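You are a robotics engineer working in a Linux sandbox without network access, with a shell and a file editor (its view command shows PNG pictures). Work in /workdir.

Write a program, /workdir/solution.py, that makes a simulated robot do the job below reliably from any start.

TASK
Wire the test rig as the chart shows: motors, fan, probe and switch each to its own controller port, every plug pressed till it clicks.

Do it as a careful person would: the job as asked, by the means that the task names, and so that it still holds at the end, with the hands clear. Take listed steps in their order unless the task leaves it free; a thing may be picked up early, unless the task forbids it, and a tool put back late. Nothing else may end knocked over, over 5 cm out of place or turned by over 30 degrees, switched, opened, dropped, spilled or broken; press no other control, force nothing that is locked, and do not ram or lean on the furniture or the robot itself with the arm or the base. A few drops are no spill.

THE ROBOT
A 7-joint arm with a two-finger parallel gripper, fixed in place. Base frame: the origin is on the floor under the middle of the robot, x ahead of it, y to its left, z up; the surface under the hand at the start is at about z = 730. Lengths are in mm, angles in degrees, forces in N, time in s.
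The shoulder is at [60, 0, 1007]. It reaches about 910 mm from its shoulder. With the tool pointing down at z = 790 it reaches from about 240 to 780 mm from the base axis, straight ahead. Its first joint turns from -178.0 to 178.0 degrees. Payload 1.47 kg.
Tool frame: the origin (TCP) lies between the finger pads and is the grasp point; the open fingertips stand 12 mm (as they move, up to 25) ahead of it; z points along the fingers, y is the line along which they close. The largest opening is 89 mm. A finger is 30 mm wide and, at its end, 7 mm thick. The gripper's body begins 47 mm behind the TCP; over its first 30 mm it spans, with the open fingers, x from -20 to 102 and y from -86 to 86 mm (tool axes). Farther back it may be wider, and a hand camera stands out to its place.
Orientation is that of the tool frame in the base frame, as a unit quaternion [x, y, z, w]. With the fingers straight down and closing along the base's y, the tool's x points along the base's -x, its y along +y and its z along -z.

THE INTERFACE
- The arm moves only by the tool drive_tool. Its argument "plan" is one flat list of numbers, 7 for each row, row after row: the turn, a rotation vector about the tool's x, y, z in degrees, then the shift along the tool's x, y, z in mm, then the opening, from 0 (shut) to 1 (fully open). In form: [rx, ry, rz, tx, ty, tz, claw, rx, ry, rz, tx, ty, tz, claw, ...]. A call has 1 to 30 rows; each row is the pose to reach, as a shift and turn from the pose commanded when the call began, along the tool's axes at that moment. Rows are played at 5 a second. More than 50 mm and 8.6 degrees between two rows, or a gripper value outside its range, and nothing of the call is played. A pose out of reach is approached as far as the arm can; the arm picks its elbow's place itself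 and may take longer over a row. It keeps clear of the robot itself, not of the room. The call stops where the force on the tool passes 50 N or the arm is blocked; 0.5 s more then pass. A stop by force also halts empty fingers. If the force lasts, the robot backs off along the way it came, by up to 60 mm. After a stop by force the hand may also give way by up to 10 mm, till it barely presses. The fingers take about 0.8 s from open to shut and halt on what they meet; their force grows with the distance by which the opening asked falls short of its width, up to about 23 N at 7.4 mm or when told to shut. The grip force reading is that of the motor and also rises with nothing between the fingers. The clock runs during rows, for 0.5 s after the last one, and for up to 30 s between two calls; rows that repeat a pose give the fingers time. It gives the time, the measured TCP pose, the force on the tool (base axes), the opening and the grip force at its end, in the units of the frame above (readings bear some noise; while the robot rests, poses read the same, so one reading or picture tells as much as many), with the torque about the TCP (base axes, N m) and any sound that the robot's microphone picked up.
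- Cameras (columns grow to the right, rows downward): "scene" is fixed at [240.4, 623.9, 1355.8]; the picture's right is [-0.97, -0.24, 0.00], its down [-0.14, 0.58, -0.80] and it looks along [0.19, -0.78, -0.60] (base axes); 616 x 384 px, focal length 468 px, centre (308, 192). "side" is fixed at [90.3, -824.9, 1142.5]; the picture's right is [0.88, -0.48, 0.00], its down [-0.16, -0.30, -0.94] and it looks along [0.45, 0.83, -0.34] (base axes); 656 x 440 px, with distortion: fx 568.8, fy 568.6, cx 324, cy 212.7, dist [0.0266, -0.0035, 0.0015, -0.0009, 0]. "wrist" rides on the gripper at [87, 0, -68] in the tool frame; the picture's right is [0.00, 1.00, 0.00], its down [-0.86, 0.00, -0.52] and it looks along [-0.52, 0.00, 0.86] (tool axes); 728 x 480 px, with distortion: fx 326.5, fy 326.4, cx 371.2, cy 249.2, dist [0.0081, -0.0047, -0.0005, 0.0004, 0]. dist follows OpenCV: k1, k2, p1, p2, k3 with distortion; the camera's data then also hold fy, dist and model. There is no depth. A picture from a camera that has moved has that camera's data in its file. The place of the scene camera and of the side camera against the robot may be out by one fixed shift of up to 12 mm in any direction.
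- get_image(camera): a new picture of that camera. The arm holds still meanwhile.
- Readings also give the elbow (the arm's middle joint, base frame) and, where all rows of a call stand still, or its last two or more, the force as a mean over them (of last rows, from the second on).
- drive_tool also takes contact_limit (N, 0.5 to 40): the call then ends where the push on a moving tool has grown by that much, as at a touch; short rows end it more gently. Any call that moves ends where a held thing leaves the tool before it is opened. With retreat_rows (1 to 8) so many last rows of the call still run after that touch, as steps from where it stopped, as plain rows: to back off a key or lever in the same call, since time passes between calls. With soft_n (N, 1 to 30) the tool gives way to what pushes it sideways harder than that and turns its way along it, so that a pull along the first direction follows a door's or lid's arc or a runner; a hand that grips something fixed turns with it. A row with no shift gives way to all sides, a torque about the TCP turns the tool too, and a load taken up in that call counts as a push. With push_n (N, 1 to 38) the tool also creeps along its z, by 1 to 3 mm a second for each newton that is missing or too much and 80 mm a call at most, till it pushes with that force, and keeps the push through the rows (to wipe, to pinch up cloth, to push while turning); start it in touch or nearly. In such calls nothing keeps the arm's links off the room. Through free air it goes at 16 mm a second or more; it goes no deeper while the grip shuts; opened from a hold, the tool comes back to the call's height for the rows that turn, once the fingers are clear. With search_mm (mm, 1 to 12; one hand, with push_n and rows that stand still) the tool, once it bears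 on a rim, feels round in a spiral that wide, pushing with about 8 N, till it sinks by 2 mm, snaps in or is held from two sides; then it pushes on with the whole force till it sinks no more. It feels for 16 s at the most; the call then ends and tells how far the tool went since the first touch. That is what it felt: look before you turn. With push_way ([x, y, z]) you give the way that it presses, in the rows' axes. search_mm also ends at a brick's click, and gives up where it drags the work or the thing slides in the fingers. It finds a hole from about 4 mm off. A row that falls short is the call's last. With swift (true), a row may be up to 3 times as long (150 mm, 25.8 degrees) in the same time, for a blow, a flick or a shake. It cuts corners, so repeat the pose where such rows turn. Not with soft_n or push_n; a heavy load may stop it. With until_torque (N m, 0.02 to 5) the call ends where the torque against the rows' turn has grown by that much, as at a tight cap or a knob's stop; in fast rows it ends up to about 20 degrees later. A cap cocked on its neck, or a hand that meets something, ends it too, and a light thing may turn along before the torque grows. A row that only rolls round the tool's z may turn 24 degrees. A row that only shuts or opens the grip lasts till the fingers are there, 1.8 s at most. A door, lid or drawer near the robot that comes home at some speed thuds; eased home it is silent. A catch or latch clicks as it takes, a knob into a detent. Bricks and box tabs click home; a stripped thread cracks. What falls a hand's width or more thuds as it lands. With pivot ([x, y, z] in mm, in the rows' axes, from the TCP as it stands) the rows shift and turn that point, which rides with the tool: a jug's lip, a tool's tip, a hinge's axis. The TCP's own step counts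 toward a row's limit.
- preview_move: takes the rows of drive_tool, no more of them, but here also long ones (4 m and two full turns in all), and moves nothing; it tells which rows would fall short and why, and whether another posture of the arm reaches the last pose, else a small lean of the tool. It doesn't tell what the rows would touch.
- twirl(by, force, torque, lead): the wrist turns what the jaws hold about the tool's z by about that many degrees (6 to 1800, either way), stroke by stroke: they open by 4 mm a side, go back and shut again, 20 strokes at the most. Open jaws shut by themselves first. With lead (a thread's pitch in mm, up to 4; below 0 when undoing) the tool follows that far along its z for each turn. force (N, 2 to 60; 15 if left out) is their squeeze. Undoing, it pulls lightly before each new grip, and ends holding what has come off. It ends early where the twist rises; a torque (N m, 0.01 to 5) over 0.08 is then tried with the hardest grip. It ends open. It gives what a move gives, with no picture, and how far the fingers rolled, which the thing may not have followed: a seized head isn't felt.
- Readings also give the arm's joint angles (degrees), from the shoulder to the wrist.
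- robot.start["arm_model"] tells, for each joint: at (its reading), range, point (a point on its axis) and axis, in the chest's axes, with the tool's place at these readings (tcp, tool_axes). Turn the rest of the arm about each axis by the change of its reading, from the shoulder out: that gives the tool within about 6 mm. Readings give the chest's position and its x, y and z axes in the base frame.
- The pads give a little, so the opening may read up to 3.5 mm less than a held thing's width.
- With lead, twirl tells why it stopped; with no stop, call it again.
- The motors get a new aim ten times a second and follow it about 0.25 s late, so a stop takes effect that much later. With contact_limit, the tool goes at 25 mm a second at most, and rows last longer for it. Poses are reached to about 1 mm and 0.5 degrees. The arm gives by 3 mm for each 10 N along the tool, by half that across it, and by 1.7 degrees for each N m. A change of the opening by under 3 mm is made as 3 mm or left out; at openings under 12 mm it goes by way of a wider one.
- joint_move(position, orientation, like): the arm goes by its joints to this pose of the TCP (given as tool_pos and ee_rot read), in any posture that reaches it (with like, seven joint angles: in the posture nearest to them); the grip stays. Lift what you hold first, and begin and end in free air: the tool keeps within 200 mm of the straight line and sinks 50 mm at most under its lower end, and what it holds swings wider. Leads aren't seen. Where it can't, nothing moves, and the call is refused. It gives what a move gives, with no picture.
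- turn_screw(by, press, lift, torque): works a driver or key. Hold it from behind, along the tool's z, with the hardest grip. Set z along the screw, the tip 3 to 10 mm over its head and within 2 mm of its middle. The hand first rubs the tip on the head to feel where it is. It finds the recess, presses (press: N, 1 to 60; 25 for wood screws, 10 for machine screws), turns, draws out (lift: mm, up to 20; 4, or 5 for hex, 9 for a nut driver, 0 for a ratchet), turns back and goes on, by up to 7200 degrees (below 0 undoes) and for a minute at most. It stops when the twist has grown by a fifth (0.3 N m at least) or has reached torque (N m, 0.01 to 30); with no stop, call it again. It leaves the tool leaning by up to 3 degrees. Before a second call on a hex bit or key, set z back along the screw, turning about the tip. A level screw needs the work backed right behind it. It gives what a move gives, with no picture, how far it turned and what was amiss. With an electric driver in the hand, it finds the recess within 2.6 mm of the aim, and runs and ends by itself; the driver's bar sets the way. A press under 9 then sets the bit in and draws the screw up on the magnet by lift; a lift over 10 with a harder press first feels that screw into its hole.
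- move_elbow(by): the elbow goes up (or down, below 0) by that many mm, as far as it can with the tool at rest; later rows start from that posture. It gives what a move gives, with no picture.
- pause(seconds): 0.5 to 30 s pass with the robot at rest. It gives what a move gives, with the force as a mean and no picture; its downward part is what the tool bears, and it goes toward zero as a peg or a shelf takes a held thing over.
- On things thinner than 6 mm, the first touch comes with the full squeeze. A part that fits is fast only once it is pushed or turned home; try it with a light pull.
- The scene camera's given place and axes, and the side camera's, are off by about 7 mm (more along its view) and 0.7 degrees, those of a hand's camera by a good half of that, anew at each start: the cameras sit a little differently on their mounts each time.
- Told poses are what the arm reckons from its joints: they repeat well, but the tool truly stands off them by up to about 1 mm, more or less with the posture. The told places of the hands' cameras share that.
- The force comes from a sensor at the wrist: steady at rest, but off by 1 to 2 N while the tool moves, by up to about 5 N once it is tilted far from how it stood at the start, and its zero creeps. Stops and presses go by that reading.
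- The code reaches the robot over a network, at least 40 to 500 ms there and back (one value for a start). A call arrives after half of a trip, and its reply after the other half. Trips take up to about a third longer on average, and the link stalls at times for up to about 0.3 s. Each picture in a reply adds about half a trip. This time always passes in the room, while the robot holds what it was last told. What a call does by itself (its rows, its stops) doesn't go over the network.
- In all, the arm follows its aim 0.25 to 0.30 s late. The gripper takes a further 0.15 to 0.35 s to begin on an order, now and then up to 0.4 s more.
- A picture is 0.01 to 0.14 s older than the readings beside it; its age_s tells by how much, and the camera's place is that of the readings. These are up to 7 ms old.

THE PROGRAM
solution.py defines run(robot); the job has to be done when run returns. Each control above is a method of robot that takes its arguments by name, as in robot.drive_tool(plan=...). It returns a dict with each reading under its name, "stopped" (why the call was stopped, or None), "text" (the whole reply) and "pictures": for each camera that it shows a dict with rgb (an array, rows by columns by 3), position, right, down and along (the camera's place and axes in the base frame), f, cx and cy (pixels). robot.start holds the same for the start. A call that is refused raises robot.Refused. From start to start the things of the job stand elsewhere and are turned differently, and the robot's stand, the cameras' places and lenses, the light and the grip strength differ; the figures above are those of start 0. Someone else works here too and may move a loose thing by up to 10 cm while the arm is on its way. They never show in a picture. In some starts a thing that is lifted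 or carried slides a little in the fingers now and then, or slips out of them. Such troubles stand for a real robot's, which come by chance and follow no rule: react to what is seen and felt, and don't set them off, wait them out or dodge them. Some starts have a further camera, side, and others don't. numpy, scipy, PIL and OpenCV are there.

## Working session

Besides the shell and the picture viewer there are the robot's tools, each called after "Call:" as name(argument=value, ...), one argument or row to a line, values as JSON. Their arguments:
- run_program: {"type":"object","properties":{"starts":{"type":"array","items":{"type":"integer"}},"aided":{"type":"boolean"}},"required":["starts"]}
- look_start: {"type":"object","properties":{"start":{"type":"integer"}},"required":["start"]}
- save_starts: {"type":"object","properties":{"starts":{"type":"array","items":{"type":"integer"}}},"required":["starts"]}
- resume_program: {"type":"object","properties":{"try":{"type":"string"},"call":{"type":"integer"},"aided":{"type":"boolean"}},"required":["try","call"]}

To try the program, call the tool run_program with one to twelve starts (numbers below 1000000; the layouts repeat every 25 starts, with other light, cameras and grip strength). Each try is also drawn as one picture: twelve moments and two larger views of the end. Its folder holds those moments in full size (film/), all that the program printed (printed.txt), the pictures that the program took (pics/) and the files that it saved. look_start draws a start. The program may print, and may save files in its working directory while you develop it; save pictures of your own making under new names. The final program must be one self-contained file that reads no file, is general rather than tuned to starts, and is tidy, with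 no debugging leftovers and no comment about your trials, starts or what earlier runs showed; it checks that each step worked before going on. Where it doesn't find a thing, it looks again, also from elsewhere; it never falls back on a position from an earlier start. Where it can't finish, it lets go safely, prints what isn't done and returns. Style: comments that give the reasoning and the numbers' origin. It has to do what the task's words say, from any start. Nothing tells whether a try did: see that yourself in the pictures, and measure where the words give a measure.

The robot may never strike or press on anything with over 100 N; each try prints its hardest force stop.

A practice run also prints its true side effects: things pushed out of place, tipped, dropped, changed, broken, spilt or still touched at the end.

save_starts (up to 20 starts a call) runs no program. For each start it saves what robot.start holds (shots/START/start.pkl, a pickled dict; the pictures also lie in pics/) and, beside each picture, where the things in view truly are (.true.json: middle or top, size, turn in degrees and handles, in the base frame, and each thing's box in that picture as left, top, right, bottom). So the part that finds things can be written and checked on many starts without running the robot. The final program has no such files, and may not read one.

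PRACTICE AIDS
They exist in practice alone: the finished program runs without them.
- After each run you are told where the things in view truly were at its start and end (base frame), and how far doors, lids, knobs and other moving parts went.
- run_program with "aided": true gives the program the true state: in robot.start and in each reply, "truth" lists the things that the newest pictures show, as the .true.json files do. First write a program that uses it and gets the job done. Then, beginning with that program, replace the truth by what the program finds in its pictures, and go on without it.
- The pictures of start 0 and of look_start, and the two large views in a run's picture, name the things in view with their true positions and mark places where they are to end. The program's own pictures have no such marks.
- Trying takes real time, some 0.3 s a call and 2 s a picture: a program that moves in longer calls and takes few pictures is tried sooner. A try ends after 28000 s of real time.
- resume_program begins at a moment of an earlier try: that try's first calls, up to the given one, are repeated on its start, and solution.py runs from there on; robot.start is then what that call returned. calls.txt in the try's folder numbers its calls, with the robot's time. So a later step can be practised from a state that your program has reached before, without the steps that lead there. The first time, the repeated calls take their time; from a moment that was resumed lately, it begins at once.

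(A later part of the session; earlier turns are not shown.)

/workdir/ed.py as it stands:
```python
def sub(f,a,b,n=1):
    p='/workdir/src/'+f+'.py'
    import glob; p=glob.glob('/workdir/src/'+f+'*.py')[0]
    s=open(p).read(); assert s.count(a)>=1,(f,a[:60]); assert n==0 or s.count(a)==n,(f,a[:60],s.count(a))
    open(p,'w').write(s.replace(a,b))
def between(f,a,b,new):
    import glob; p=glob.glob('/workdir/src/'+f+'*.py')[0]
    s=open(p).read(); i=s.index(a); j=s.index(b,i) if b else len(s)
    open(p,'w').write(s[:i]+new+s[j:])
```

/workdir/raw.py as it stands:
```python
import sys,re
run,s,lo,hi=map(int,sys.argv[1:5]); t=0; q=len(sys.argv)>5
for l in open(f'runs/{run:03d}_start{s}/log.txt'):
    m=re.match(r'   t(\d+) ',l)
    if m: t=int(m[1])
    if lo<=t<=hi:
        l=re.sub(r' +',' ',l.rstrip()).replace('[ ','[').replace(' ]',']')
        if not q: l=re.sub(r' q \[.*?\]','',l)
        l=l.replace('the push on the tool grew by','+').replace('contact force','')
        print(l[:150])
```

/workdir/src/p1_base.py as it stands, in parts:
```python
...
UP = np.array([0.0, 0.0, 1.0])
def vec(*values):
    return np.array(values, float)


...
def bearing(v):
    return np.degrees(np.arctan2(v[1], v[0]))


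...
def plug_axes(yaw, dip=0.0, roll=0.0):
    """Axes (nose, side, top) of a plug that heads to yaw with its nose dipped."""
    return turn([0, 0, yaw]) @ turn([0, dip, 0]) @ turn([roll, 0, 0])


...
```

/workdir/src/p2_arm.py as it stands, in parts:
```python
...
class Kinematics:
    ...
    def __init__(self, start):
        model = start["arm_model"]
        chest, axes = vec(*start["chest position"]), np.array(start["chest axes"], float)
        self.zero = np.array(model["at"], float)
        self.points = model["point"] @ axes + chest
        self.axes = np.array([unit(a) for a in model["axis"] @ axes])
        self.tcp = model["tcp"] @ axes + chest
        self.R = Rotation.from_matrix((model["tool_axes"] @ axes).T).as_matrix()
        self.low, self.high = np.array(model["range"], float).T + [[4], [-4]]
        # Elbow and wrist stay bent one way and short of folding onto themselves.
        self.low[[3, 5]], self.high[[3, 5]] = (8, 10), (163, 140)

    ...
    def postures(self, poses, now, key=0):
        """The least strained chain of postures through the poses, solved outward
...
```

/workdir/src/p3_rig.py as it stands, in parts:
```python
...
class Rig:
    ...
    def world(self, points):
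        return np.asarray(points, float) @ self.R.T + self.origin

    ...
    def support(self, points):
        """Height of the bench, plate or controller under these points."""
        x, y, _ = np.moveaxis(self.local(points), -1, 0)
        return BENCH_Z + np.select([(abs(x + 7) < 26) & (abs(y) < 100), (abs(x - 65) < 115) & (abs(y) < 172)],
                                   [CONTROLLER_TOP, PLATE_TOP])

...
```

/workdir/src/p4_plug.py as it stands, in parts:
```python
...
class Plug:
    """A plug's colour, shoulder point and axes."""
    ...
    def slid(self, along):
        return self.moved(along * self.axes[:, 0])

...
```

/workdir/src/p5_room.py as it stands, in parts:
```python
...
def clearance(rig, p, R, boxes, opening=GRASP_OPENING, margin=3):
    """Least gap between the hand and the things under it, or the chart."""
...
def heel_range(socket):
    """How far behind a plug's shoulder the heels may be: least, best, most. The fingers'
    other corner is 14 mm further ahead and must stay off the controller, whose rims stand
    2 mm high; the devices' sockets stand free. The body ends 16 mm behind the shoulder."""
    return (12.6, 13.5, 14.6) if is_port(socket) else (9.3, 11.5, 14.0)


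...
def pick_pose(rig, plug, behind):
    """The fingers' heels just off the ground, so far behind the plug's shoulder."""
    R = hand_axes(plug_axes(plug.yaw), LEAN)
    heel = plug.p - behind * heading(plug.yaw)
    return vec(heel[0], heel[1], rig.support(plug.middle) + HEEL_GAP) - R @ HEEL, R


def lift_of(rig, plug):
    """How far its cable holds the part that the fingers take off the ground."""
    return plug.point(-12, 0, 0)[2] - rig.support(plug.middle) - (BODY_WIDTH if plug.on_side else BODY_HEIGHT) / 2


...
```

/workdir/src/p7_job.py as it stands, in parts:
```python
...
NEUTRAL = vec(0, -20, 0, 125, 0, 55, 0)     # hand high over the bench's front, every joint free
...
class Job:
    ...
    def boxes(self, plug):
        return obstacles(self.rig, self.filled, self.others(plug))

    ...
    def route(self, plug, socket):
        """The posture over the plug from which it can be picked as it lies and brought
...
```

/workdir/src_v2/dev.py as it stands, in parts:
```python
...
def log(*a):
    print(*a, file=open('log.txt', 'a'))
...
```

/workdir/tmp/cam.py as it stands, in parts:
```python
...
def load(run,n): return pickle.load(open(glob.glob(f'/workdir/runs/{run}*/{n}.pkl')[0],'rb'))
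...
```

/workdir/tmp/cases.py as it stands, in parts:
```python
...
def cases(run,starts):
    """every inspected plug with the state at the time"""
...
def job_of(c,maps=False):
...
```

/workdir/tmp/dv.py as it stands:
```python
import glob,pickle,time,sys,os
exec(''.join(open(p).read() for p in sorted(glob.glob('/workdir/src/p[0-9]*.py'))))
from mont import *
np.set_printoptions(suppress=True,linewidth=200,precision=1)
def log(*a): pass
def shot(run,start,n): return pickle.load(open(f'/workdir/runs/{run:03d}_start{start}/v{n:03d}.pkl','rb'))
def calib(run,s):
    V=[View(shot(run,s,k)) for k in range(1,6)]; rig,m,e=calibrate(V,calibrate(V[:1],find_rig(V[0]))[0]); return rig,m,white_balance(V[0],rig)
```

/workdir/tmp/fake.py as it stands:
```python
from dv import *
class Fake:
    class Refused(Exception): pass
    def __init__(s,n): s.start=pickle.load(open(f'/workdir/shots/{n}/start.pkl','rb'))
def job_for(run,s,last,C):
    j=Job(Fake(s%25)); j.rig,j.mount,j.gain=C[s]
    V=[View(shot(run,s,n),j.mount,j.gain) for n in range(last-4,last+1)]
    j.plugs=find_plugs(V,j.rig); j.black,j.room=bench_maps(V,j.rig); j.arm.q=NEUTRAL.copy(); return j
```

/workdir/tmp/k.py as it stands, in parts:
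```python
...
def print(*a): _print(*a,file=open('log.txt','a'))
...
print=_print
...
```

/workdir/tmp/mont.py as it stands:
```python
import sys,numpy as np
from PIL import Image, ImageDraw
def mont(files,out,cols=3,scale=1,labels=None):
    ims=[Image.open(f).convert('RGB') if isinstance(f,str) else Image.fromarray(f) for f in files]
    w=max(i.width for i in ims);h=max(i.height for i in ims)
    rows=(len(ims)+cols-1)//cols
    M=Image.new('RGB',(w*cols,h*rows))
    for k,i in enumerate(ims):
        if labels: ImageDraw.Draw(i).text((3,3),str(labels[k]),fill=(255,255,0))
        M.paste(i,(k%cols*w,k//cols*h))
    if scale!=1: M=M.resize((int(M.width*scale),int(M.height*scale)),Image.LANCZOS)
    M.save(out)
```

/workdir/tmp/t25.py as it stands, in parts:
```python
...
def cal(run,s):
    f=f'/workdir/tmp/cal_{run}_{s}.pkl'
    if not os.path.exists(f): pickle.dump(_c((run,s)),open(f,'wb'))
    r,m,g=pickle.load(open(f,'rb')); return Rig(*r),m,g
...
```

```bash
cd /workdir && cat > pr.py <<'EOF'
import sys,re
run,s,lo,hi=map(int,sys.argv[1:5]); t=0; F=None; out=''
for l in open(f'runs/{run:03d}_start{s}/log.txt'):
    m=re.match(r'   t(\d+) .*? F \[(.*?)\]',l)
    if m: t=int(m[1]); F=[round(float(v)) for v in m[2].split()]
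    if lo<=t<=hi:
        m=re.match(r'   press \[(.*?)\] depth (\S+) push (\S+) (.*)',l)
        if m and (float(m[3])>2 or m[4]!='[]'): out+=' %s/%.0f(%d,%d)'%(m[2],float(m[3]),F[0],F[1])+('*' if m[4]!='[]' else '')
        m=re.match(r'  touch (\(.*?\))',l)
        if m: out+=' <'+m[1].replace(' ','')+'|'
        if l.startswith('  insertion'): print(out); out=''
EOF
python pr.py 21 15 866 1080; echo; python pr.py 21 16 661 757; echo; python pr.py 21 22 386 471; echo;  python pr.py 21 24 571 726; echo; python pr.py 21 18 0 700
```

```text
 0.5/4(-2,1) 0.6/5(-2,1) <(0,3.2)| 0.4/3(4,0) 0.8/4(5,0) 1.1/5(6,0) <(0,0)| 1.1/3(-2,0) 1.1/5(-2,0) <(-1.5,0)| 0.5/4(4,-1) 0.9/4(5,-1) 1.7/5(5,0) <(1.5,0)| 1.9/7(6,-1) 2.5/9(7,-1) 2.7/11(9,0) 3.0/12(9,0) 3.4/14(8,0) 4.1/19(4,2) 4.6/21(1,2) 5.0/25(-3,3) 5.5/26(-3,4) 2.1/2(0,0) 2.2/6(-2,0) <(0,3.2)| 1.9/4(-1,2) 1.9/7(-2,2) <(-3,0)| 3.0/2(-2,1) 3.0/6(-5,3) <(0,1.3)| 2.7/10(-7,4) 2.7/13(-8,4) 2.8/15(-8,5) 2.7/18(-9,6) 2.8/22(-11,7) 2.2/4(1,0) 2.3/6(0,0) <(0,3.2)| 2.9/3(0,0) 3.1/6(-1,-1) <(0,-1.3)| 3.1/9(-3,0) 3.0/13(-4,1) 3.0/16(-6,2) 3.0/18(-7,2) 3.2/21(-7,2)

 1.5/5(0,2) 1.5/6(2,2) <(0,3.2)| 1.9/2(1,1) 2.2/6(-1,2) <(0,0)| 2.3/10(-1,2) 2.3/13(-3,3) 2.7/16(-4,2) 3.4/18(-4,3) 4.3/21(-3,3) 5.4/22(-2,1) 6.1/24(-2,2) 7.0/24(-2,2) 8.4/27(-4,2) 7.9/4(0,2) 8.0/5(2,0) 8.1/9(0,1) <(0,3.2)|

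 -1.2/4(-1,-1) -1.2/6(-1,-2) <(0,3.2)| -0.8/2(2,0) -0.0/4(1,0) 0.2/6(1,0) <(0,0)| 0.3/9(0,-1) 0.6/10(1,0) 1.9/14(-1,-2) 2.4/16(-1,-2) 2.8/19(-2,-2) 3.1/20(0,-2) 5.4/20(0,-2) 7.0/21(-1,-2) 7.0/25(-2,-3) 7.1/29(-3,-4) 3.8/2(0,0) 3.9/6(-2,-1) <(0,3.2)|

 0.0/3(0,0) -0.2/4(2,1) -0.1/8(2,1) <(0,3.2)| 1.0/6(-3,-1) <(0,0)| 1.7/7(-1,0) 3.3/10(-2,0) 3.2/12(-1,0) 3.6/15(0,0) 5.0/17(2,0) 7.8/18(0,-1) 7.8/24(-1,-1) 7.9/29(-2,-2) 2.5/2(1,-1) 2.4/5(2,0) 2.4/10(1,0) <(0,3.2)| 2.6/5(-1,-1) <(-1.5,0)| 2.9/2(0,0) 3.4/4(0,1) 3.9/7(-1,0) <(1.5,0)| 4.2/10(0,1) 5.4/12(-2,0) 7.6/13(-1,1) 7.6/19(-1,1) 7.6/24(-3,0) 7.6/30(-5,-3) 2.5/5(-1,0) <(0,3.2)| 2.4/3(0,0) 2.6/7(0,1) <(-3,0)| 2.7/4(-1,0) 2.7/8(-2,0) <(0,1.3)| 2.7/3(0,0) 2.7/5(-1,0) <(0,-1.3)| 3.1/3(3,0) 3.8/6(3,-1) <(3,0)| 4.3/10(1,-1) 5.5/12(0,-2) 6.6/14(1,-1) 7.6/6(0,-1) 7.6/12(-1,-1) 7.6/18(-2,0) 7.6/23(-4,-1) 7.6/29(-9,-2)

 1.1/5(-2,0) 1.0/9(-3,0) <(0,3.2)| 1.0/4(0,0) 1.2/9(-2,1) <(0,0)| 1.5/3(1,1) 2.2/4(1,0) 2.3/6(0,1) <(-1.5,0)| 2.9/10(-2,0) 4.3/12(-2,-1) 4.7/13(-2,0) 8.4/10(0,-2)*
 1.0/2(0,0) 1.2/4(1,-1) 1.1/7(-1,0) <(0,3.2)| 1.0/2(0,0) 1.9/4(-1,0) 2.1/5(0,-1) <(0,0)| 2.4/8(-2,-1) 2.9/10(-3,0) 3.9/10(-2,0) 4.4/13(-3,0) 8.0/11(0,-2)*
 0.9/2(-1,0) 1.1/5(-2,0) 1.2/7(-2,0) <(0,3.2)| 0.9/2(-1,0) 0.6/5(-3,0) <(0,0)| 1.2/3(0,0) 1.9/4(-1,0) 2.3/5(0,0) <(-1.5,0)| 2.3/10(-1,-1) 2.5/14(-3,-2) 4.3/14(-2,-2) 8.1/10(1,-1)*
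 0.8/4(-2,1) 0.9/6(-4,1) <(0,3.2)| 1.4/3(0,1) 2.2/4(1,0) 2.3/6(1,0) <(0,0)| 2.7/8(0,1) 3.4/10(-1,0) 3.9/12(-2,1) 4.5/14(-3,1) 7.9/13(-2,0)*
```

```bash
cd /workdir && grep -h "SEATED" runs/021_*/log.txt runs/017_*/log.txt | grep -v "180$" | sort | uniq -c; python raw.py 21 24 212 232 q | head -24; cat > tmp/t31.py <<'EOF'
from t25 import *
L=[shot(21,24,35)['rgb'],shot(21,17,30)['rgb'],shot(21,19,36)['rgb'],shot(21,24,4)['rgb']]
mont(L,'a.png',cols=2)
EOF
cd tmp; python t31.py
```

```text
      1 SEATED (0, -16, 40) 180 (0, 0) [ 0.2  0.2 -0.5]
      1 SEATED (0, -16, 40) 180 (0, 0) [ 0.5  0.4 -0.6]
      1 SEATED (0, -16, 40) 180 (0, 0) [ 0.5 -0.  -0.3]
      1 SEATED (0, -16, 40) 180 (0, 0) [-1.1 -0.  -1. ]
      1 SEATED (0, -16, 40) 180 (0, 0) [-1.2 -0.2 -1. ]
      1 SEATED (0, -16, 40) 180 (1.5, 0) [1.9 0.2 0.9]
      1 SEATED (0, -16, 40) 90
      1 SEATED (0, -48, 40) 180 (0, 0) [ 0.1  0.3 -0.9]
      1 SEATED (0, -48, 40) 180 (0, 0) [ 0.8  0.  -0.8]
      1 SEATED (0, -48, 40) 180 (0, 0) [-0.5 -0.1 -0.9]
      1 SEATED (0, -48, 40) 90 (-1.5, 0) [ 0.1  0.3 -1.2]
      1 SEATED (0, -80, 40) 180 (-1.5, 0) [ 1.4  0.  -1.1]
      1 SEATED (0, -80, 40) 180 (0, 0) [ 0.6  0.3 -0.6]
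      1 SEATED (0, -80, 40) 180 (0, 0) [ 0.9  0.4 -0.9]
      1 SEATED (0, -80, 40) 180 (0, 0) [ 1.3  0.  -1.3]
      1 SEATED (0, -80, 40) 180 (0, 0) [-0.1 -0.4 -0.6]
      1 SEATED (0, -80, 40) 180 (0, 0) [-0.7 -0.1 -1.7]
      1 SEATED (0, 16, 40) 180 (0, 0) [ 0.2 -0.1 -0.5]
      1 SEATED (0, 16, 40) 180 (0, 0) [ 0.3  0.3 -1. ]
      1 SEATED (0, 16, 40) 180 (0, 0) [-0.  -0.4 -1. ]
      1 SEATED (0, 16, 40) 180 (0, 0) [-0.2  0.4 -0.7]
      1 SEATED (0, 16, 40) 180 (0, 0) [-0.3  0.  -0.9]
      1 SEATED (0, 16, 40) 180 (0, 0) [0.2 0.3 0.2]
      1 SEATED (0, 48, 40) 180 (0, 0) [ 0.  -0.3 -0.9]
      1 SEATED (0, 48, 40) 180 (0, 0) [ 0.1 -0.2 -0.3]
      1 SEATED (0, 48, 40) 180 (0, 0) [ 0.5  0.1 -0.3]
      1 SEATED (0, 48, 40) 180 (0, 0) [ 0.5  0.1 -0.4]
      1 SEATED (0, 48, 40) 180 (0, 0) [ 0.5  0.3 -0.9]
      1 SEATED (0, 48, 40) 180 (0, 0) [-0.   0.2 -0.6]
      1 SEATED (0, 80, 40) 180 (-1.5, 0) [ 1.5 -0.3 -1.5]
      1 SEATED (0, 80, 40) 180 (0, 0) [ 0.  -0.3 -0.5]
      1 SEATED (0, 80, 40) 180 (0, 0) [ 0.6  0.3 -0.9]
      1 SEATED (0, 80, 40) 180 (0, 0) [-0.3  0.  -1. ]
      1 SEATED (0, 80, 40) 180 (1.5, 0) [0.2 0.3 1.8]
      1 SEATED (122, -140, 34) -90
      1 SEATED (122, -140, 34) -90 (0, 0) [ 0.  -0.1 -0.1]
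      1 SEATED (122, -140, 34) 180 (0, 0) [ 0.3  0.3 -0.4]
      1 SEATED (122, -140, 34) 180 (0, 0) [ 0.3 -0.6 -0.3]
      1 SEATED (122, -140, 34) 180 (0, 0) [ 0.8  0.4 -0.7]
      1 SEATED (122, -140, 34) 90
      3 SEATED (122, -28, 34) -90
      1 SEATED (122, -28, 34) -90 (-1.5, 0) [ 0.2 -0.1 -1. ]
      1 SEATED (122, -28, 34) -90 (0, 0) [ 0.3 -0.2 -0.1]
      1 SEATED (122, -28, 34) -90 (0, 0) [ 0.9  0.2 -0.2]
      1 SEATED (122, -28, 34) 180 (0, 0) [ 0.4  0.3 -0.4]
      1 SEATED (122, -28, 34) 180 (0, 0) [ 0.4 -0.4 -0.4]
      1 SEATED (122, -28, 34) 180 (1.5, 0) [0.5 0.4 1.7]
      1 SEATED (122, -84, 62) 180 (0, 0) [ 0.5  0.2 -0.6]
      1 SEATED (122, -84, 62) 180 (0, 0) [ 0.7  0.2 -0.7]
      1 SEATED (122, 140, 62) -90 (0, 0) [0.2 0.2 0.3]
      1 SEATED (122, 140, 62) 180 (0, 0) [ 0.3 -0.1 -0.5]
      1 SEATED (122, 140, 62) 180 (0, 0) [ 0.4 -0.1 -0.9]
      1 SEATED (122, 140, 62) 90
      1 SEATED (122, 28, 62) 180 (0, 0) [ 0.2  0.  -0.1]
      1 SEATED (122, 28, 62) 180 (0, 0) [ 0.3  0.2 -0.5]
      1 SEATED (122, 84, 34) 180 (0, 0) [ 0.2  0.1 -0.6]
      1 SEATED (122, 84, 34) 180 (0, 0) [ 0.4 -0.1 -0.5]
      1 SEATED (122, 84, 34) 180 (0, 0) [ 0.9  0.1 -0.7]
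      1 SEATED (122, 84, 34) 180 (0, 0) [ 1.1 -0.2 -1.2]
      1 SEATED (122, 84, 34) 180 (0, 0) [0.6 0.6 0.3]
 t215 [570.5 -11. 835.7] F [-0.3 -0.2 -0.2] op 10.1 q [34 34 -54 110 58 73 43]
 t217 [569.9 -10.8 805.7] F [-0.3 -0.2 0.2] op 10.1 q [33 37 -51 111 60 70 40]
PIC 35
 band 0.8 0.94
 rig offset [0.36, -0.82, 0.99] 336 409
 t218 [573.4 -11. 803.4] F [-1.6 0.4 2.4] op 10.1 q [32 38 -51 110 61 71 40]
 t219 [574.5 -11.8 803.3] F [-1.6 -0.2 4.4] op 10.1 q [32 38 -50 110 61 70 40]
 t220 [574.8 -11.4 803.4] F [-1.8 0. 4.7] op 10.1 q [32 38 -51 110 61 70 40]
 t221 [574.9 -11.6 803.3] F [-1. -0.1 8.2] op 10.1 q [32 38 -50 109 61 71 40]
 press [1. -0.4] depth -3.4 push 8.0 []
 touch (0, 3.2) depth -3.4 push 8.0
 WIPE [-11. 0.]
 t222 [572.2 -10.3 804.] F [-0.6 0.2 0.2] op 10.1 q [32 38 -51 110 60 71 40]
 t223 [574.3 -11. 808.1] F [-0.5 0.3 -0.3] op 10.1 q [33 38 -52 110 61 71 41]
 t225 [570.3 -0.7 807.4] F [-0.2 -0.5 0.2] op 10.1 q [35 37 -52 111 61 70 41]
 t226 [571.3 0. 802.9] F [-0.2 0.5 0.6] op 10.1 q [34 38 -51 111 62 70 41] stopped in row 4: the force on the tool changed by
 t228 [570.4 -1.5 803.4] F [-0.6 -0.4 0.9] op 10.1 q [34 37 -52 111 61 70 41] stopped in row 3: the force on the tool changed by
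 t229 [570.9 -21.8 807.] F [-0.2 -0.1 0.1] op 10.1 q [31 38 -52 110 60 71 39]
 t230 [574.5 -11.3 803.3] F [-0.7 0.4 1.4] op 10.1 q [32 38 -51 109 61 71 40]
 t231 [574. -11.7 803.1] F [-0.9 0.5 2.8] op 10.1 q [32 38 -51 110 61 71 40]
 t232 [574. -11.8 803.1] F [-1.6 -0.3 6.8] op 10.1 q [32 38 -51 110 61 71 40]
 press [0.1 -0.6] depth -3.2 push 6.6 []
 touch (0, 3.2) depth -3.2 push 6.6
 WIPE [0. 9.]
```

View /workdir/tmp/a.png

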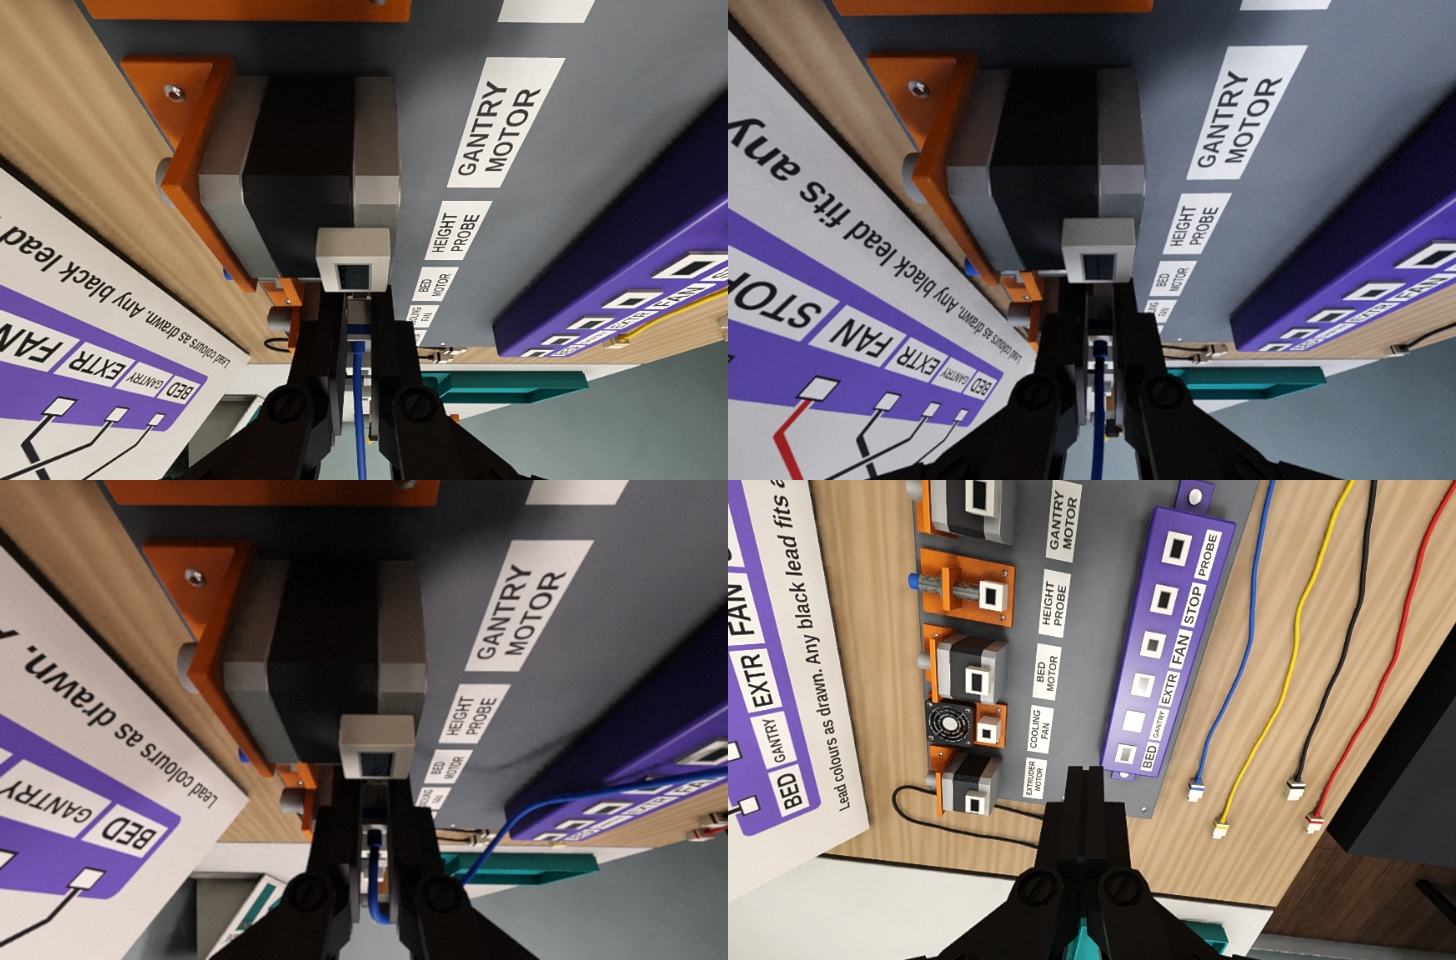

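```bash
cd /workdir/tmp && cat > sh.py <<'EOF'
import sys,pickle,cv2,numpy as np
from mont import mont
run=int(sys.argv[1]); L=[]
for a in sys.argv[2:]:
    s,n=map(int,a.split(':'))
    im=pickle.load(open(f'/workdir/runs/{run:03d}_start{s}/v{n:03d}.pkl','rb'))['rgb'].copy(); cv2.putText(im,a,(5,20),0,.7,(255,0,255),2); L.append(im)
mont(L,'/workdir/tmp/a.png',cols=2)
EOF
python sh.py 21 22:135 22:159 22:163 22:168 19:49 19:103
```

```text
(no output)
```

View /workdir/tmp/a.png

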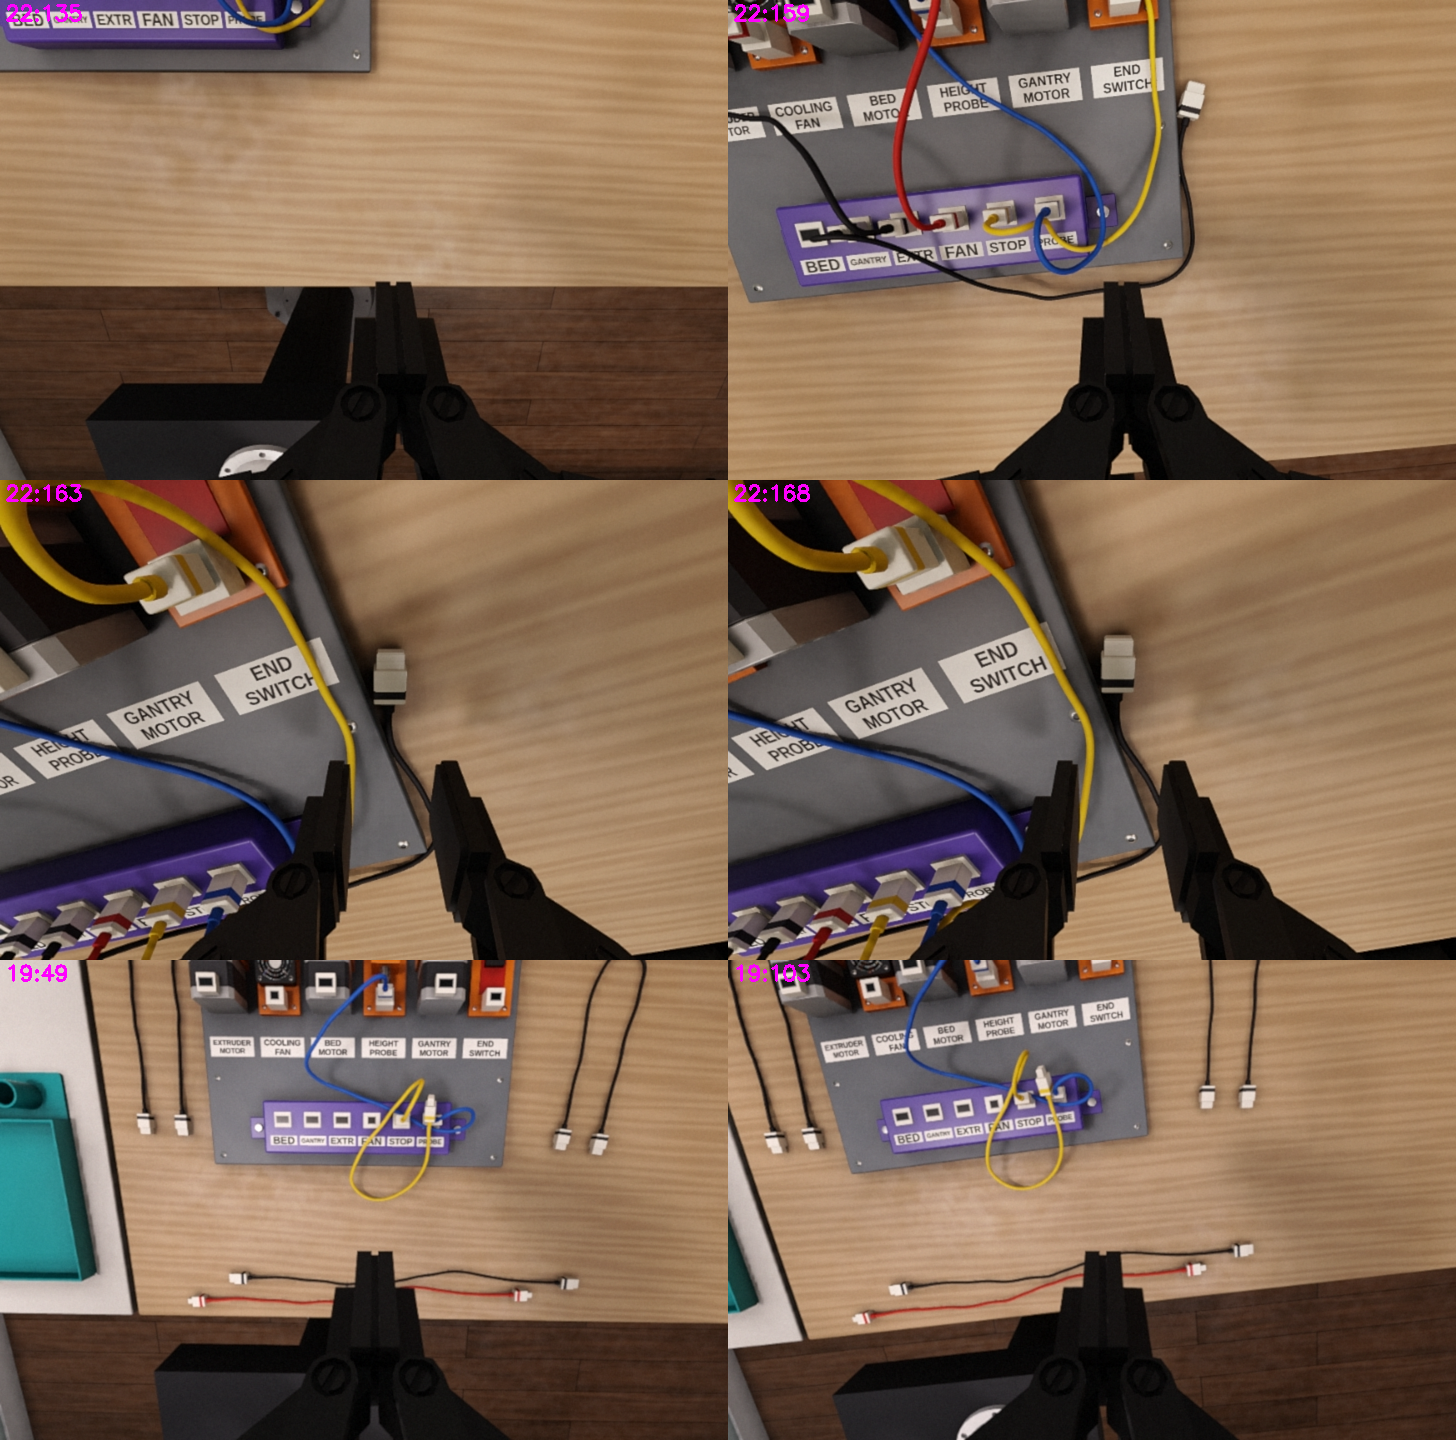

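```bash
cd /workdir && python raw.py 21 17 2215 2240 q; cd tmp; python sh.py 21 17:353 17:357 16:268 16:286 16:296 24:95
```

```text
 t2216 [222.5 30.1 803.6] F [0.9 -0.1 0.1] op 14.0 q [90 -33 -91 152 -22 76 144]
 t2217 [276.5 47.4 814.2] F [1. 0.1 -0.5] op 14.0 q [71 -44 -81 156 -24 64 141]
 t2219 [388.4 62.1 885.2] F [0.9 0.3 -0.6] op 14.0 q [60 -55 -69 159 -36 43 134]
refused [108.3 66.4 -120.9 143.8 79.4 81.5 100.7]
 t2222 [303.3 36.7 794.] F [1. 0. -0.2] op 14.0 q [75 -40 -88 155 -26 56 141]
 t2223 [288.7 2.7 791.1] F [1.1 0.3 -0.6] op 14.0 q [75 -34 -92 151 -20 62 153]
 t2225 [366.7 1.5 841.] F [0.9 0.4 -0.5] op 14.0 q [56 -27 -67 152 -12 51 159]
 t2228 [468.9 90.5 970.4] F [0.6 0.4 -0.3] op 14.0 q [45 -31 -36 151 -11 30 162]
refused [102.8 71.3 -108.4 130.1 79.1 67.5 146.4]
 t2231 [422.9 50. 808.2] F [0. -1.2 3.5] op 14.0 q [46 2 -42 144 17 42 158]
 t2232 [456.3 9.3 813.6] F [-0.7 7.5 6.4] op 14.8 q [67 10 -66 140 16 41 176] pop, pop
 t2235 [548.2 116.5 967.] F [0.7 0.2 -0.5] op 14.8 q [117 36 -106 134 48 36 161] pop
```

View /workdir/tmp/a.png

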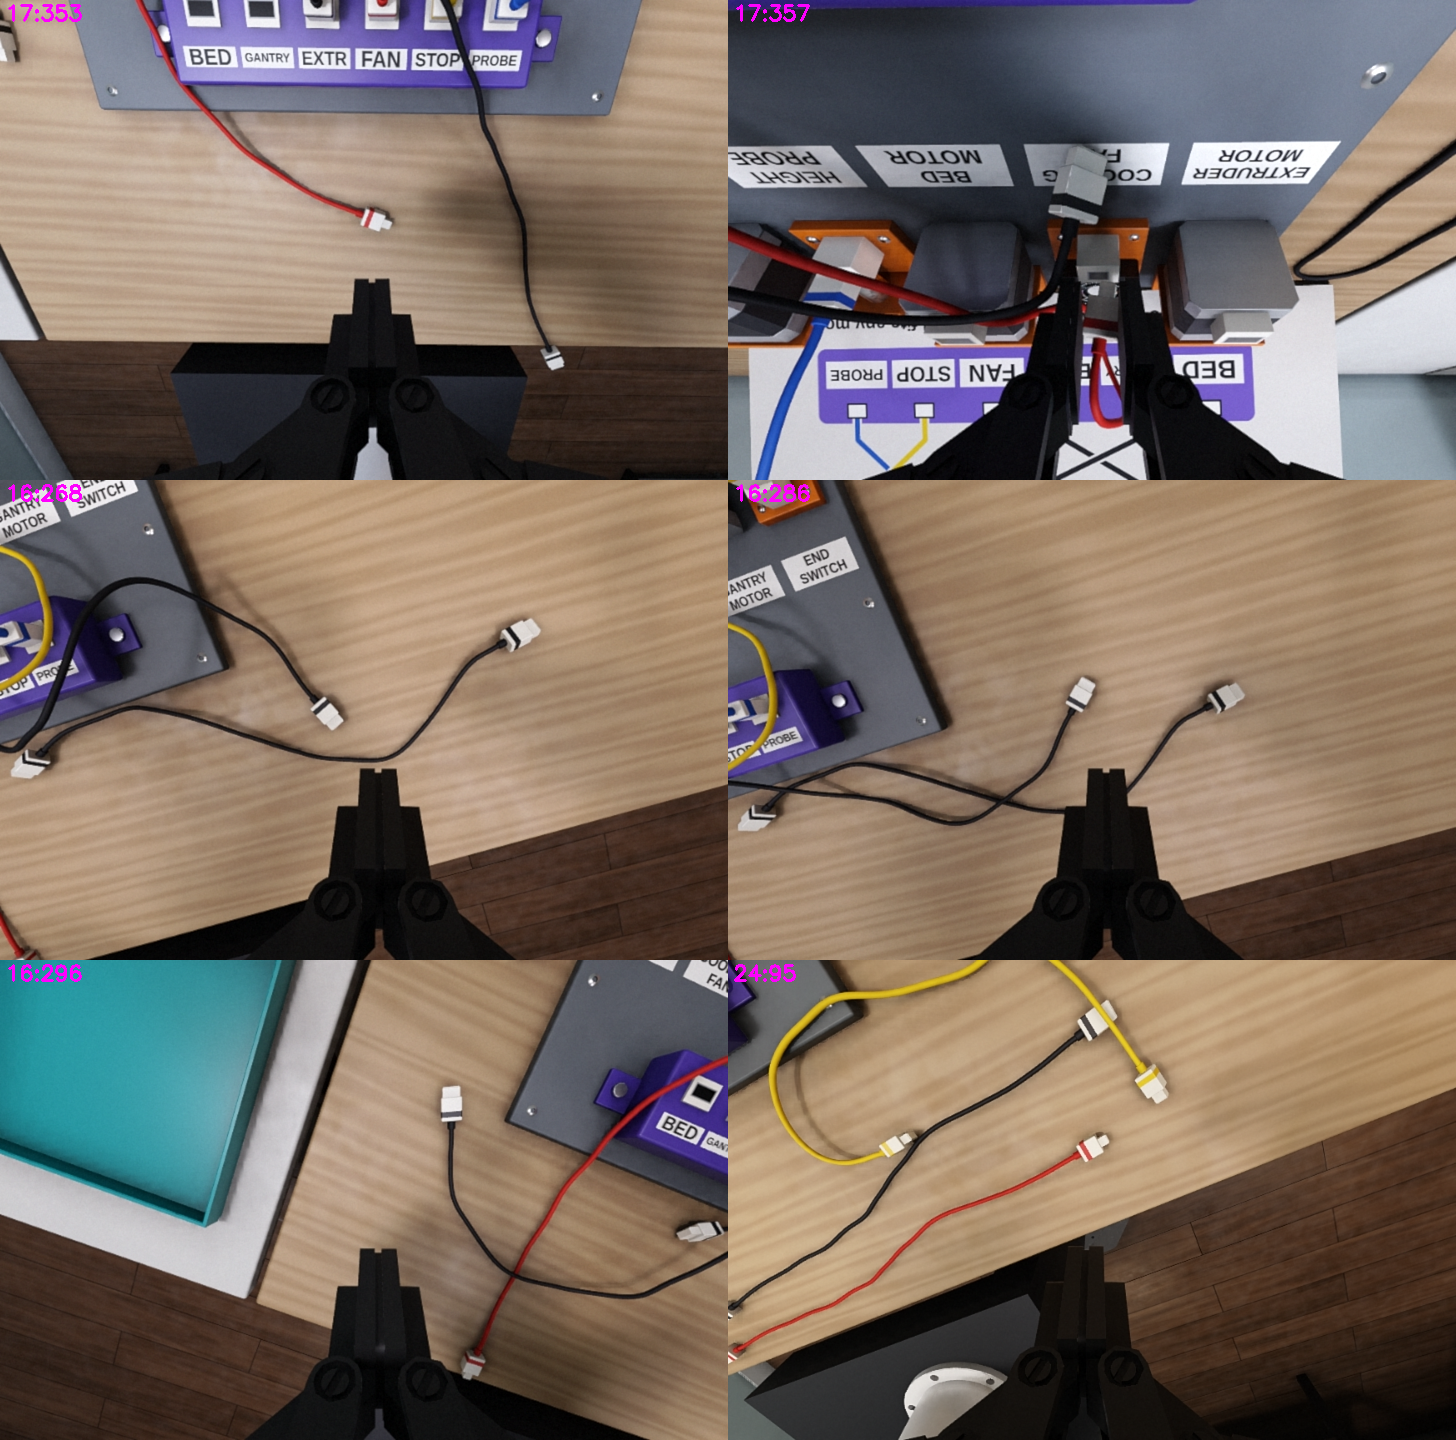

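```bash
cd /workdir && python raw.py 21 21 1685 1714 | grep -v "^ ref"| cut -c1-90; python raw.py 21 24 812 830 | grep grip; python raw.py 21 16 1850 1899 | grep -E "grip|band"; grep -h "grip early" runs/021*/log.txt | awk '{h=($5>0)?"bed":"flat"; o=$9; c=(o>14.8||(o>10.8&&o<13.2))?"jam":"ok"; n[h" "c]++} END{for(k in n) print k,n[k]}'; python raw.py 21 20 455 464; python raw.py 21 15 1120 1167 | grep -E "grip|band"
```

```text
 t1685 [334.5 284.1 774.] F [-0.4 1.1 1.8] op 30.0
PIC 247
 t1687 [334.6 283.6 761.] F [-0.5 1.3 1.7] op 30.0
 t1690 [334.7 283.5 755.2] F [-0.5 1.1 2.4] op 30.0 stopped in row 7: the force on the too
 t1690 [334.6 283.5 755.2] F [-0.5 1.2 1.7] op 30.0
 t1692 [334.7 283.6 756.3] F [-0.4 1. 1.7] op 16.8
 grip early -0.4 high 0.0 gap 0.6 open 16.8
 t1694 [334.7 283.6 756.3] F [-0.2 1.3 1.7] op 23.6
 t1696 [334.8 284.8 757.3] F [-0.5 1.4 2.] op 23.6
 t1697 [334.5 283.7 755.3] F [-0.4 1.2 2.5] op 23.6 stopped in row 4: the force on the too
 t1698 [334.6 283.4 758.4] F [-0.4 1.4 1.8] op 23.6
 t1700 [334.5 283.4 758.4] F [-0.6 1.2 1.6] op 16.8
 t1702 [334.6 283.5 758.2] F [-0.9 0.6 4.3] op 16.8
 t1703 [334.8 283.6 758.1] F [-1. -0.3 8.1] op 16.8
 grip early -0.3 high 3.0 gap 2.8 open 16.8
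 t1705 [334.8 283.6 758.2] F [-0.7 1.7 2.] op 23.6
 t1706 [333.9 284.8 755.3] F [-0.7 1.6 2.] op 23.6
 t1708 [334.4 284.8 755.1] F [-0.6 1.3 2.5] op 23.6 stopped in row 2: the force on the too
 t1709 [334.1 284.6 760.] F [-0.8 1.3 2.] op 23.6
 t1711 [334.2 284.6 759.9] F [-0.7 1.3 1.9] op 16.8
 t1712 [334.3 284.6 759.7] F [-0.8 0.8 4.7] op 16.8
 t1713 [334.4 284.9 759.7] F [-1.2 -0.7 10.2] op 16.8
 grip early -0.5 high 4.0 gap 4.6 open 16.8
TROUBLE the fingers did not shut on the black plug's sides
 grip early -0.8 high 4.2 gap 1.1 open 16.4
 grip early -0.8 high 0.0 gap 0.6 open 16.8
 grip early -0.9 high 3.0 gap 0.6 open 14.0
 band -2.9 0.98
 grip early -0.7 high 3.0 gap 0.6 open 14.4
 band -4.8 0.98
 grip early -0.9 high 3.0 gap 0.6 open 16.4
 grip early -0.8 high 4.0 gap 0.6 open 14.0
 band -5.7 0.98
TROUBLE got no good grip on the black plug
bed ok 12
flat jam 8
flat ok 92
bed jam 5
 t457 [307.7 -136.8 815.8] F [0.1 0.2 0.] op 30.1
 t459 [307.5 -137.5 773.9] F [0.3 0.2 0.1] op 30.1
PIC 57
 refind <yellow [302.2 -155.6 733.8] y-105 d-0 r0 s0.97> [0.4 -1.2 0.1]
 t461 [306.7 -137.5 761.1] F [0.2 0.1 0.4] op 30.1
 t463 [306.7 -137.9 758.1] F [0. -0.3 1.9] op 30.1 stopped in row 5: the force on the tool changed by
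TROUBLE something lies under the fingers beside the yellow plug
 grip early -0.1 high 0.0 gap 0.6 open 13.9
 band 2.7 0.97
 grip early -0.3 high 0.0 gap 0.6 open 17.7
 grip early 0.0 high 3.0 gap 2.8 open 17.7
 grip early -0.2 high 4.0 gap 4.2 open 9.9
 band -6.4 0.98
```

```bash
cd /workdir && python - <<'EOF'
from ed import *
sub('p2',"self.low[[3, 5]], self.high[[3, 5]] = (8, 10), (163, 140)","self.low[[3, 5]], self.high[[1, 3, 5]] = (8, 10), (85, 176, 140)")
EOF
cat > tmp/t32.py <<'EOF'
from cases import *
def one(c):
    j=job_of(c); plug,socket=c['plug'],c['socket']; K=j.kinematics
    pick=pick_pose(j.rig,plug,heel_range(socket)[1])
    flat=-9<plug.dip<20 and lift_of(j.rig,plug)<5.5 and j.rig.support(plug.middle)<=742
    if not flat or clearance(j.rig,*pick,j.boxes(plug))<0: return None
    if j.route(plug,socket) is not None: return None
    q=K.postures([pick],NEUTRAL); q2=K.postures([(pick[0]+110*UP,pick[1]),pick],NEUTRAL,key=1)
    K.low[5]=-88; az=bearing(pick[0]); s=np.sign(pick[0][1])
    j.arm.q=vec(az,0,0,160,-s*90,-60,s*20)
    r=j.route(plug,socket)
    return c['s'],plug.middle[:2].round(),round(plug.yaw),q[0] and q[0][0].round(),q2[0] is not None,None if r is None else r.round()
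if __name__=='__main__':
    C=[c for c in cases(21,range(13,25)) if c['next']!='PICK']
    for r in Pool(2).map(one,C):
        if r: print(*r)
EOF
cd tmp && time python t32.py
```

```text
13 [235. 186.] 90 [ -95.   50.   66.  176.   34.   16. -151.] False None
13 [ 237. -236.] -89 [ -99.   51.   69.  173. -123.  109.  165.] False None
13 [292. 219.] 89 [  85.   53.  -70.  164.  112.  110. -167.] True [  68.  -53.  -75.  176.   31.   23. -117.]
14 [ 264. -337.] -91 [-109.   44.   65.  162. -134.   92.  154.] True None
14 [ 313. -314.] -75 [-108.   40.   62.  164. -146.   83.  151.] True None
15 [339. 345.] 89 [  78.   31.  -47.  150.  121.   76. -160.] True None
16 [ 341. -247.] -85 [ -57.   25.   45.  156. -107.   77.  169.] True [ 92.  60. -91. 170. -15.   7. 102.]
16 [ 261. -251.] -85 [-100.   46.   68.  172. -127.  102.  162.] False None
16 [ 389. -242.] -47 [ -93.   27.   54.  165. -165.   68.  157.] True None
16 [249. 267.] 78 [ 109.   34.  -65.  176.  142.   89. -160.] False None
16 [391. 246.] 25 [ -30.   36.   59.  165. -166.   71.  148.] True None
16 [278. 236.] 68 None False None
17 [ 288. -265.] -80 [ -98.   39.   66.  169. -131.   92.  160.] True None
17 [228. 270.] 99 [ 101.   49.  -69.  167.  117.  106. -166.] True None
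17 [282. 286.] 96 [  72.   27.  -49.  158.  107.   80. -169.] True [ -85.   60.   93.  172.   16.    9. -103.]
18 [ 469. -188.] -111 [ 51.  58. -52. 118. -15.  52. 127.] True None
18 [ 405. -259.] -107 [ 52.  57. -59. 135. -22.  33. 128.] True None
18 [ 504. -311.] -85 [ -25.   35.   10.  124. -100.   61.  154.] True None
19 [ 281. -275.] -88 [ -92.   37.   64.  165. -121.   91.  164.] True None
20 [322. 264.] 87 [  81.   37.  -61.  159.  115.   90. -164.] True [-89.  61.  90. 172.   8.   4. -97.]
20 [227. 254.] 93 [ 103.   50.  -69.  172.  122.  107. -165.] False None
20 [ 291. -214.] -84 [ -86.   50.   69.  167. -117.  107.  166.] True None
20 [260. 122.] 76 [-112.   41.   66.  176.   40.   25. -158.] False None
20 [260. 122.] 76 [-112.   41.   66.  176.   40.   25. -158.] False None
21 [281. 278.] 88 [  92.   37.  -64.  165.  121.   91. -164.] True [  92.  -66. -111.  174.  -60.    2.  -49.]
22 [ 476. -312.] -166 None False None
23 [269. 236.] 86 [  95.   50.  -69.  170.  122.  106. -164.] False None
23 [320. 232.] 88 [  74.   38.  -62.  159.  108.   93. -168.] True [-100.   57.   96.  172.   22.   16. -110.]
23 [ 279. -334.] -86 [-110.   42.   64.  163. -138.   89.  153.] True None
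23 [ 321. -337.] -88 [ -79.   28.   47.  154. -122.   75.  162.] True None
24 [338. 278.] 81 [  81.   33.  -58.  159.  123.   84. -162.] True [ 99. -62. -94. 173.   4.  -8. -89.]
24 [ 260. -235.] -84 [  65.   37.  -66.  167. -101.   29. -169.] False None
24 [ 383. -318.] -84 [ -75.   35.   50.  147. -121.   80.  157.] True None
24 [ 333. -271.] -80 [ -95.   48.   66.  162. -131.   97.  154.] True None
real	0m28.228s
user	0m47.864s
sys	0m0.284s
```

```bash
cd /workdir && cat > tmp/t33.py <<'EOF'
from cases import *
def one(a):
    s,x,y=a
    j=Job(Fake(s)); j.rig=cal(21,s)[0]; j.arm.q=NEUTRAL.copy(); out=''
    for yaw in range(30,331,15):
        plug=Plug('red',j.rig.world((x,y,5)),plug_axes(yaw)).slid(8); socket=(122,-28,34)
        if clearance(j.rig,*pick_pose(j.rig,plug,12),j.boxes(plug))<0: out+='x'
        else: out+='#' if j.route(plug,socket) is not None else '.'
    return out
if __name__=='__main__':
    pool=Pool(2)
    for s in (17,14,22):
        print(cal(21,s)[0].origin.round()); print('     '+'  '.join(['30  90    180   270  ']*3))
        for y in (240,160,80,0,-80,-160,-240,-320):
            print('%4d'%y,'  '.join(pool.map(one,[(s,x,y) for x in (-220,-160,-100)])))
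EOF
cd tmp && time python t33.py
```

```text
[448.  36. 730.]
     30  90    180   270    30  90    180   270    30  90    180   270  
 240 ......#######xxxxxxx#  .....########xxxxxxx#  .....#x######xxxxxxx#
 160 .....###############.  .....##xxx###########  ....xxxxxxx##########
  80 .....######..#######.  ....###xxxxx########.  ...#xxxxxxxxxx######.
   0 ....#####....#####...  ...#####xxxxx######..  ...#xxxxxxxxxxxxx##..
 -80 ..######....#####....  ..#######xxxxx####...  ..#####xxxxxxxxxx#...
-160 .#######..######.....  .##########xxx###....  .#########xxxxxxx....
-240 ################.....  ################.....  ##############x##....
-320 ##xxxxx########......  ##xxxxx#########.....  ##xxxxx#########.....
[498. -65. 730.]
     30  90    180   270    30  90    180   270    30  90    180   270  
 240 ....#########xxxxxxx.  ....#########xxxxxxx.  ....##x######xxxxxxx.
 160 ....##############.#.  ...####xxx#########..  ...#xxxxxxx########..
  80 ...################..  ..#####xxxxx######...  ..##xxxxxxxxxx#####..
   0 .#################...  .#######xxxxx#####...  .###xxxxxxxxxxxxx#...
 -80 #################....  .########xxxxx###....  .######xxxxxxxxxx....
-160 ################.....  ###########xxx##.....  ##########xxxxxxx....
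-240 ###############.....#  ###########....#.....  #####....#....x#.....
-320 ##xxxxx##.....#.....#  ##xxxxx.......#.....#  ##xxxxx.......#.##...
[597.  36. 730.]
     30  90    180   270    30  90    180   270    30  90    180   270  
 240 ....#########xxxxxxx#  ....#######..xxxxxxx#  ....##x##....xxxxxxx#
 160 ....#################  ....###xxx###########  ....xxxxxxx...#######
  80 ...#################.  ...####xxxxx########.  ...#xxxxxxxxxx######.
   0 ..#################..  ..######xxxxx#######.  ..##xxxxxxxxxxxxx##..
 -80 ..#################..  .########xxxxx####...  ..#####xxxxxxxxxx##..
-160 .################....  .##########xxx####...  .#######..xxxxxxx#...
-240 #################....  #################....  ######.....###x##....
-320 ##xxxxx##########....  ##xxxxx...#######....  ##xxxxx.....#####....
real	4m44.329s
user	7m43.191s
sys	0m0.298s
```

```bash
cd /workdir && cat > tmp/t34.py <<'EOF'
from cases import *
j=Job(Fake(14)); j.rig=cal(21,14)[0]; j.arm.q=NEUTRAL.copy(); K=j.kinematics
for x,y,yaw in ((-160,-240,210),(-160,-320,180),(-160,-320,210),(-220,-320,225),(-100,-240,150),(-100,-320,210),(-100,-320,255)):
    plug=Plug('red',j.rig.world((x,y,5)),plug_axes(yaw)).slid(8); socket=(122,-28,34); pick=pick_pose(j.rig,plug,12)
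    out=[]
    for h in (140,165):
        K.high[5]=h
        q=K.postures([pick],NEUTRAL); out.append((q[0] and q[0][0].round().astype(int).tolist(),round(q[1],1),j.route(plug,socket) is not None))
    print(x,y,yaw,out)
EOF
cd tmp && python t34.py
```

```text
-160 -240 210 [([24, 59, -51, 111, -6, 66, 128], np.float64(0.7), False), ([24, 59, -51, 111, -6, 66, 128], np.float64(0.7), False)]
-160 -320 180 [([-18, 67, -30, 69, -11, 98, 140], np.float64(0.9), False), ([-18, 67, -30, 69, -11, 98, 140], np.float64(0.9), False)]
-160 -320 210 [([10, 60, -47, 103, -14, 64, 128], np.float64(0.7), False), ([10, 60, -47, 103, -14, 64, 128], np.float64(0.7), False)]
-220 -320 225 [([24, 58, -57, 130, -20, 38, 127], np.float64(0.7), False), ([24, 57, -57, 130, -21, 38, 128], np.float64(0.7), True)]
-100 -240 150 [(None, inf, False), (None, inf, False)]
-100 -320 210 [([-9, 57, -24, 86, -30, 79, 138], np.float64(0.7), False), ([-9, 57, -24, 86, -30, 79, 138], np.float64(0.7), False)]
-100 -320 255 [([-35, 34, 9, 125, -92, 64, 156], np.float64(0.9), False), ([-35, 34, 9, 125, -92, 64, 156], np.float64(0.9), False)]
```

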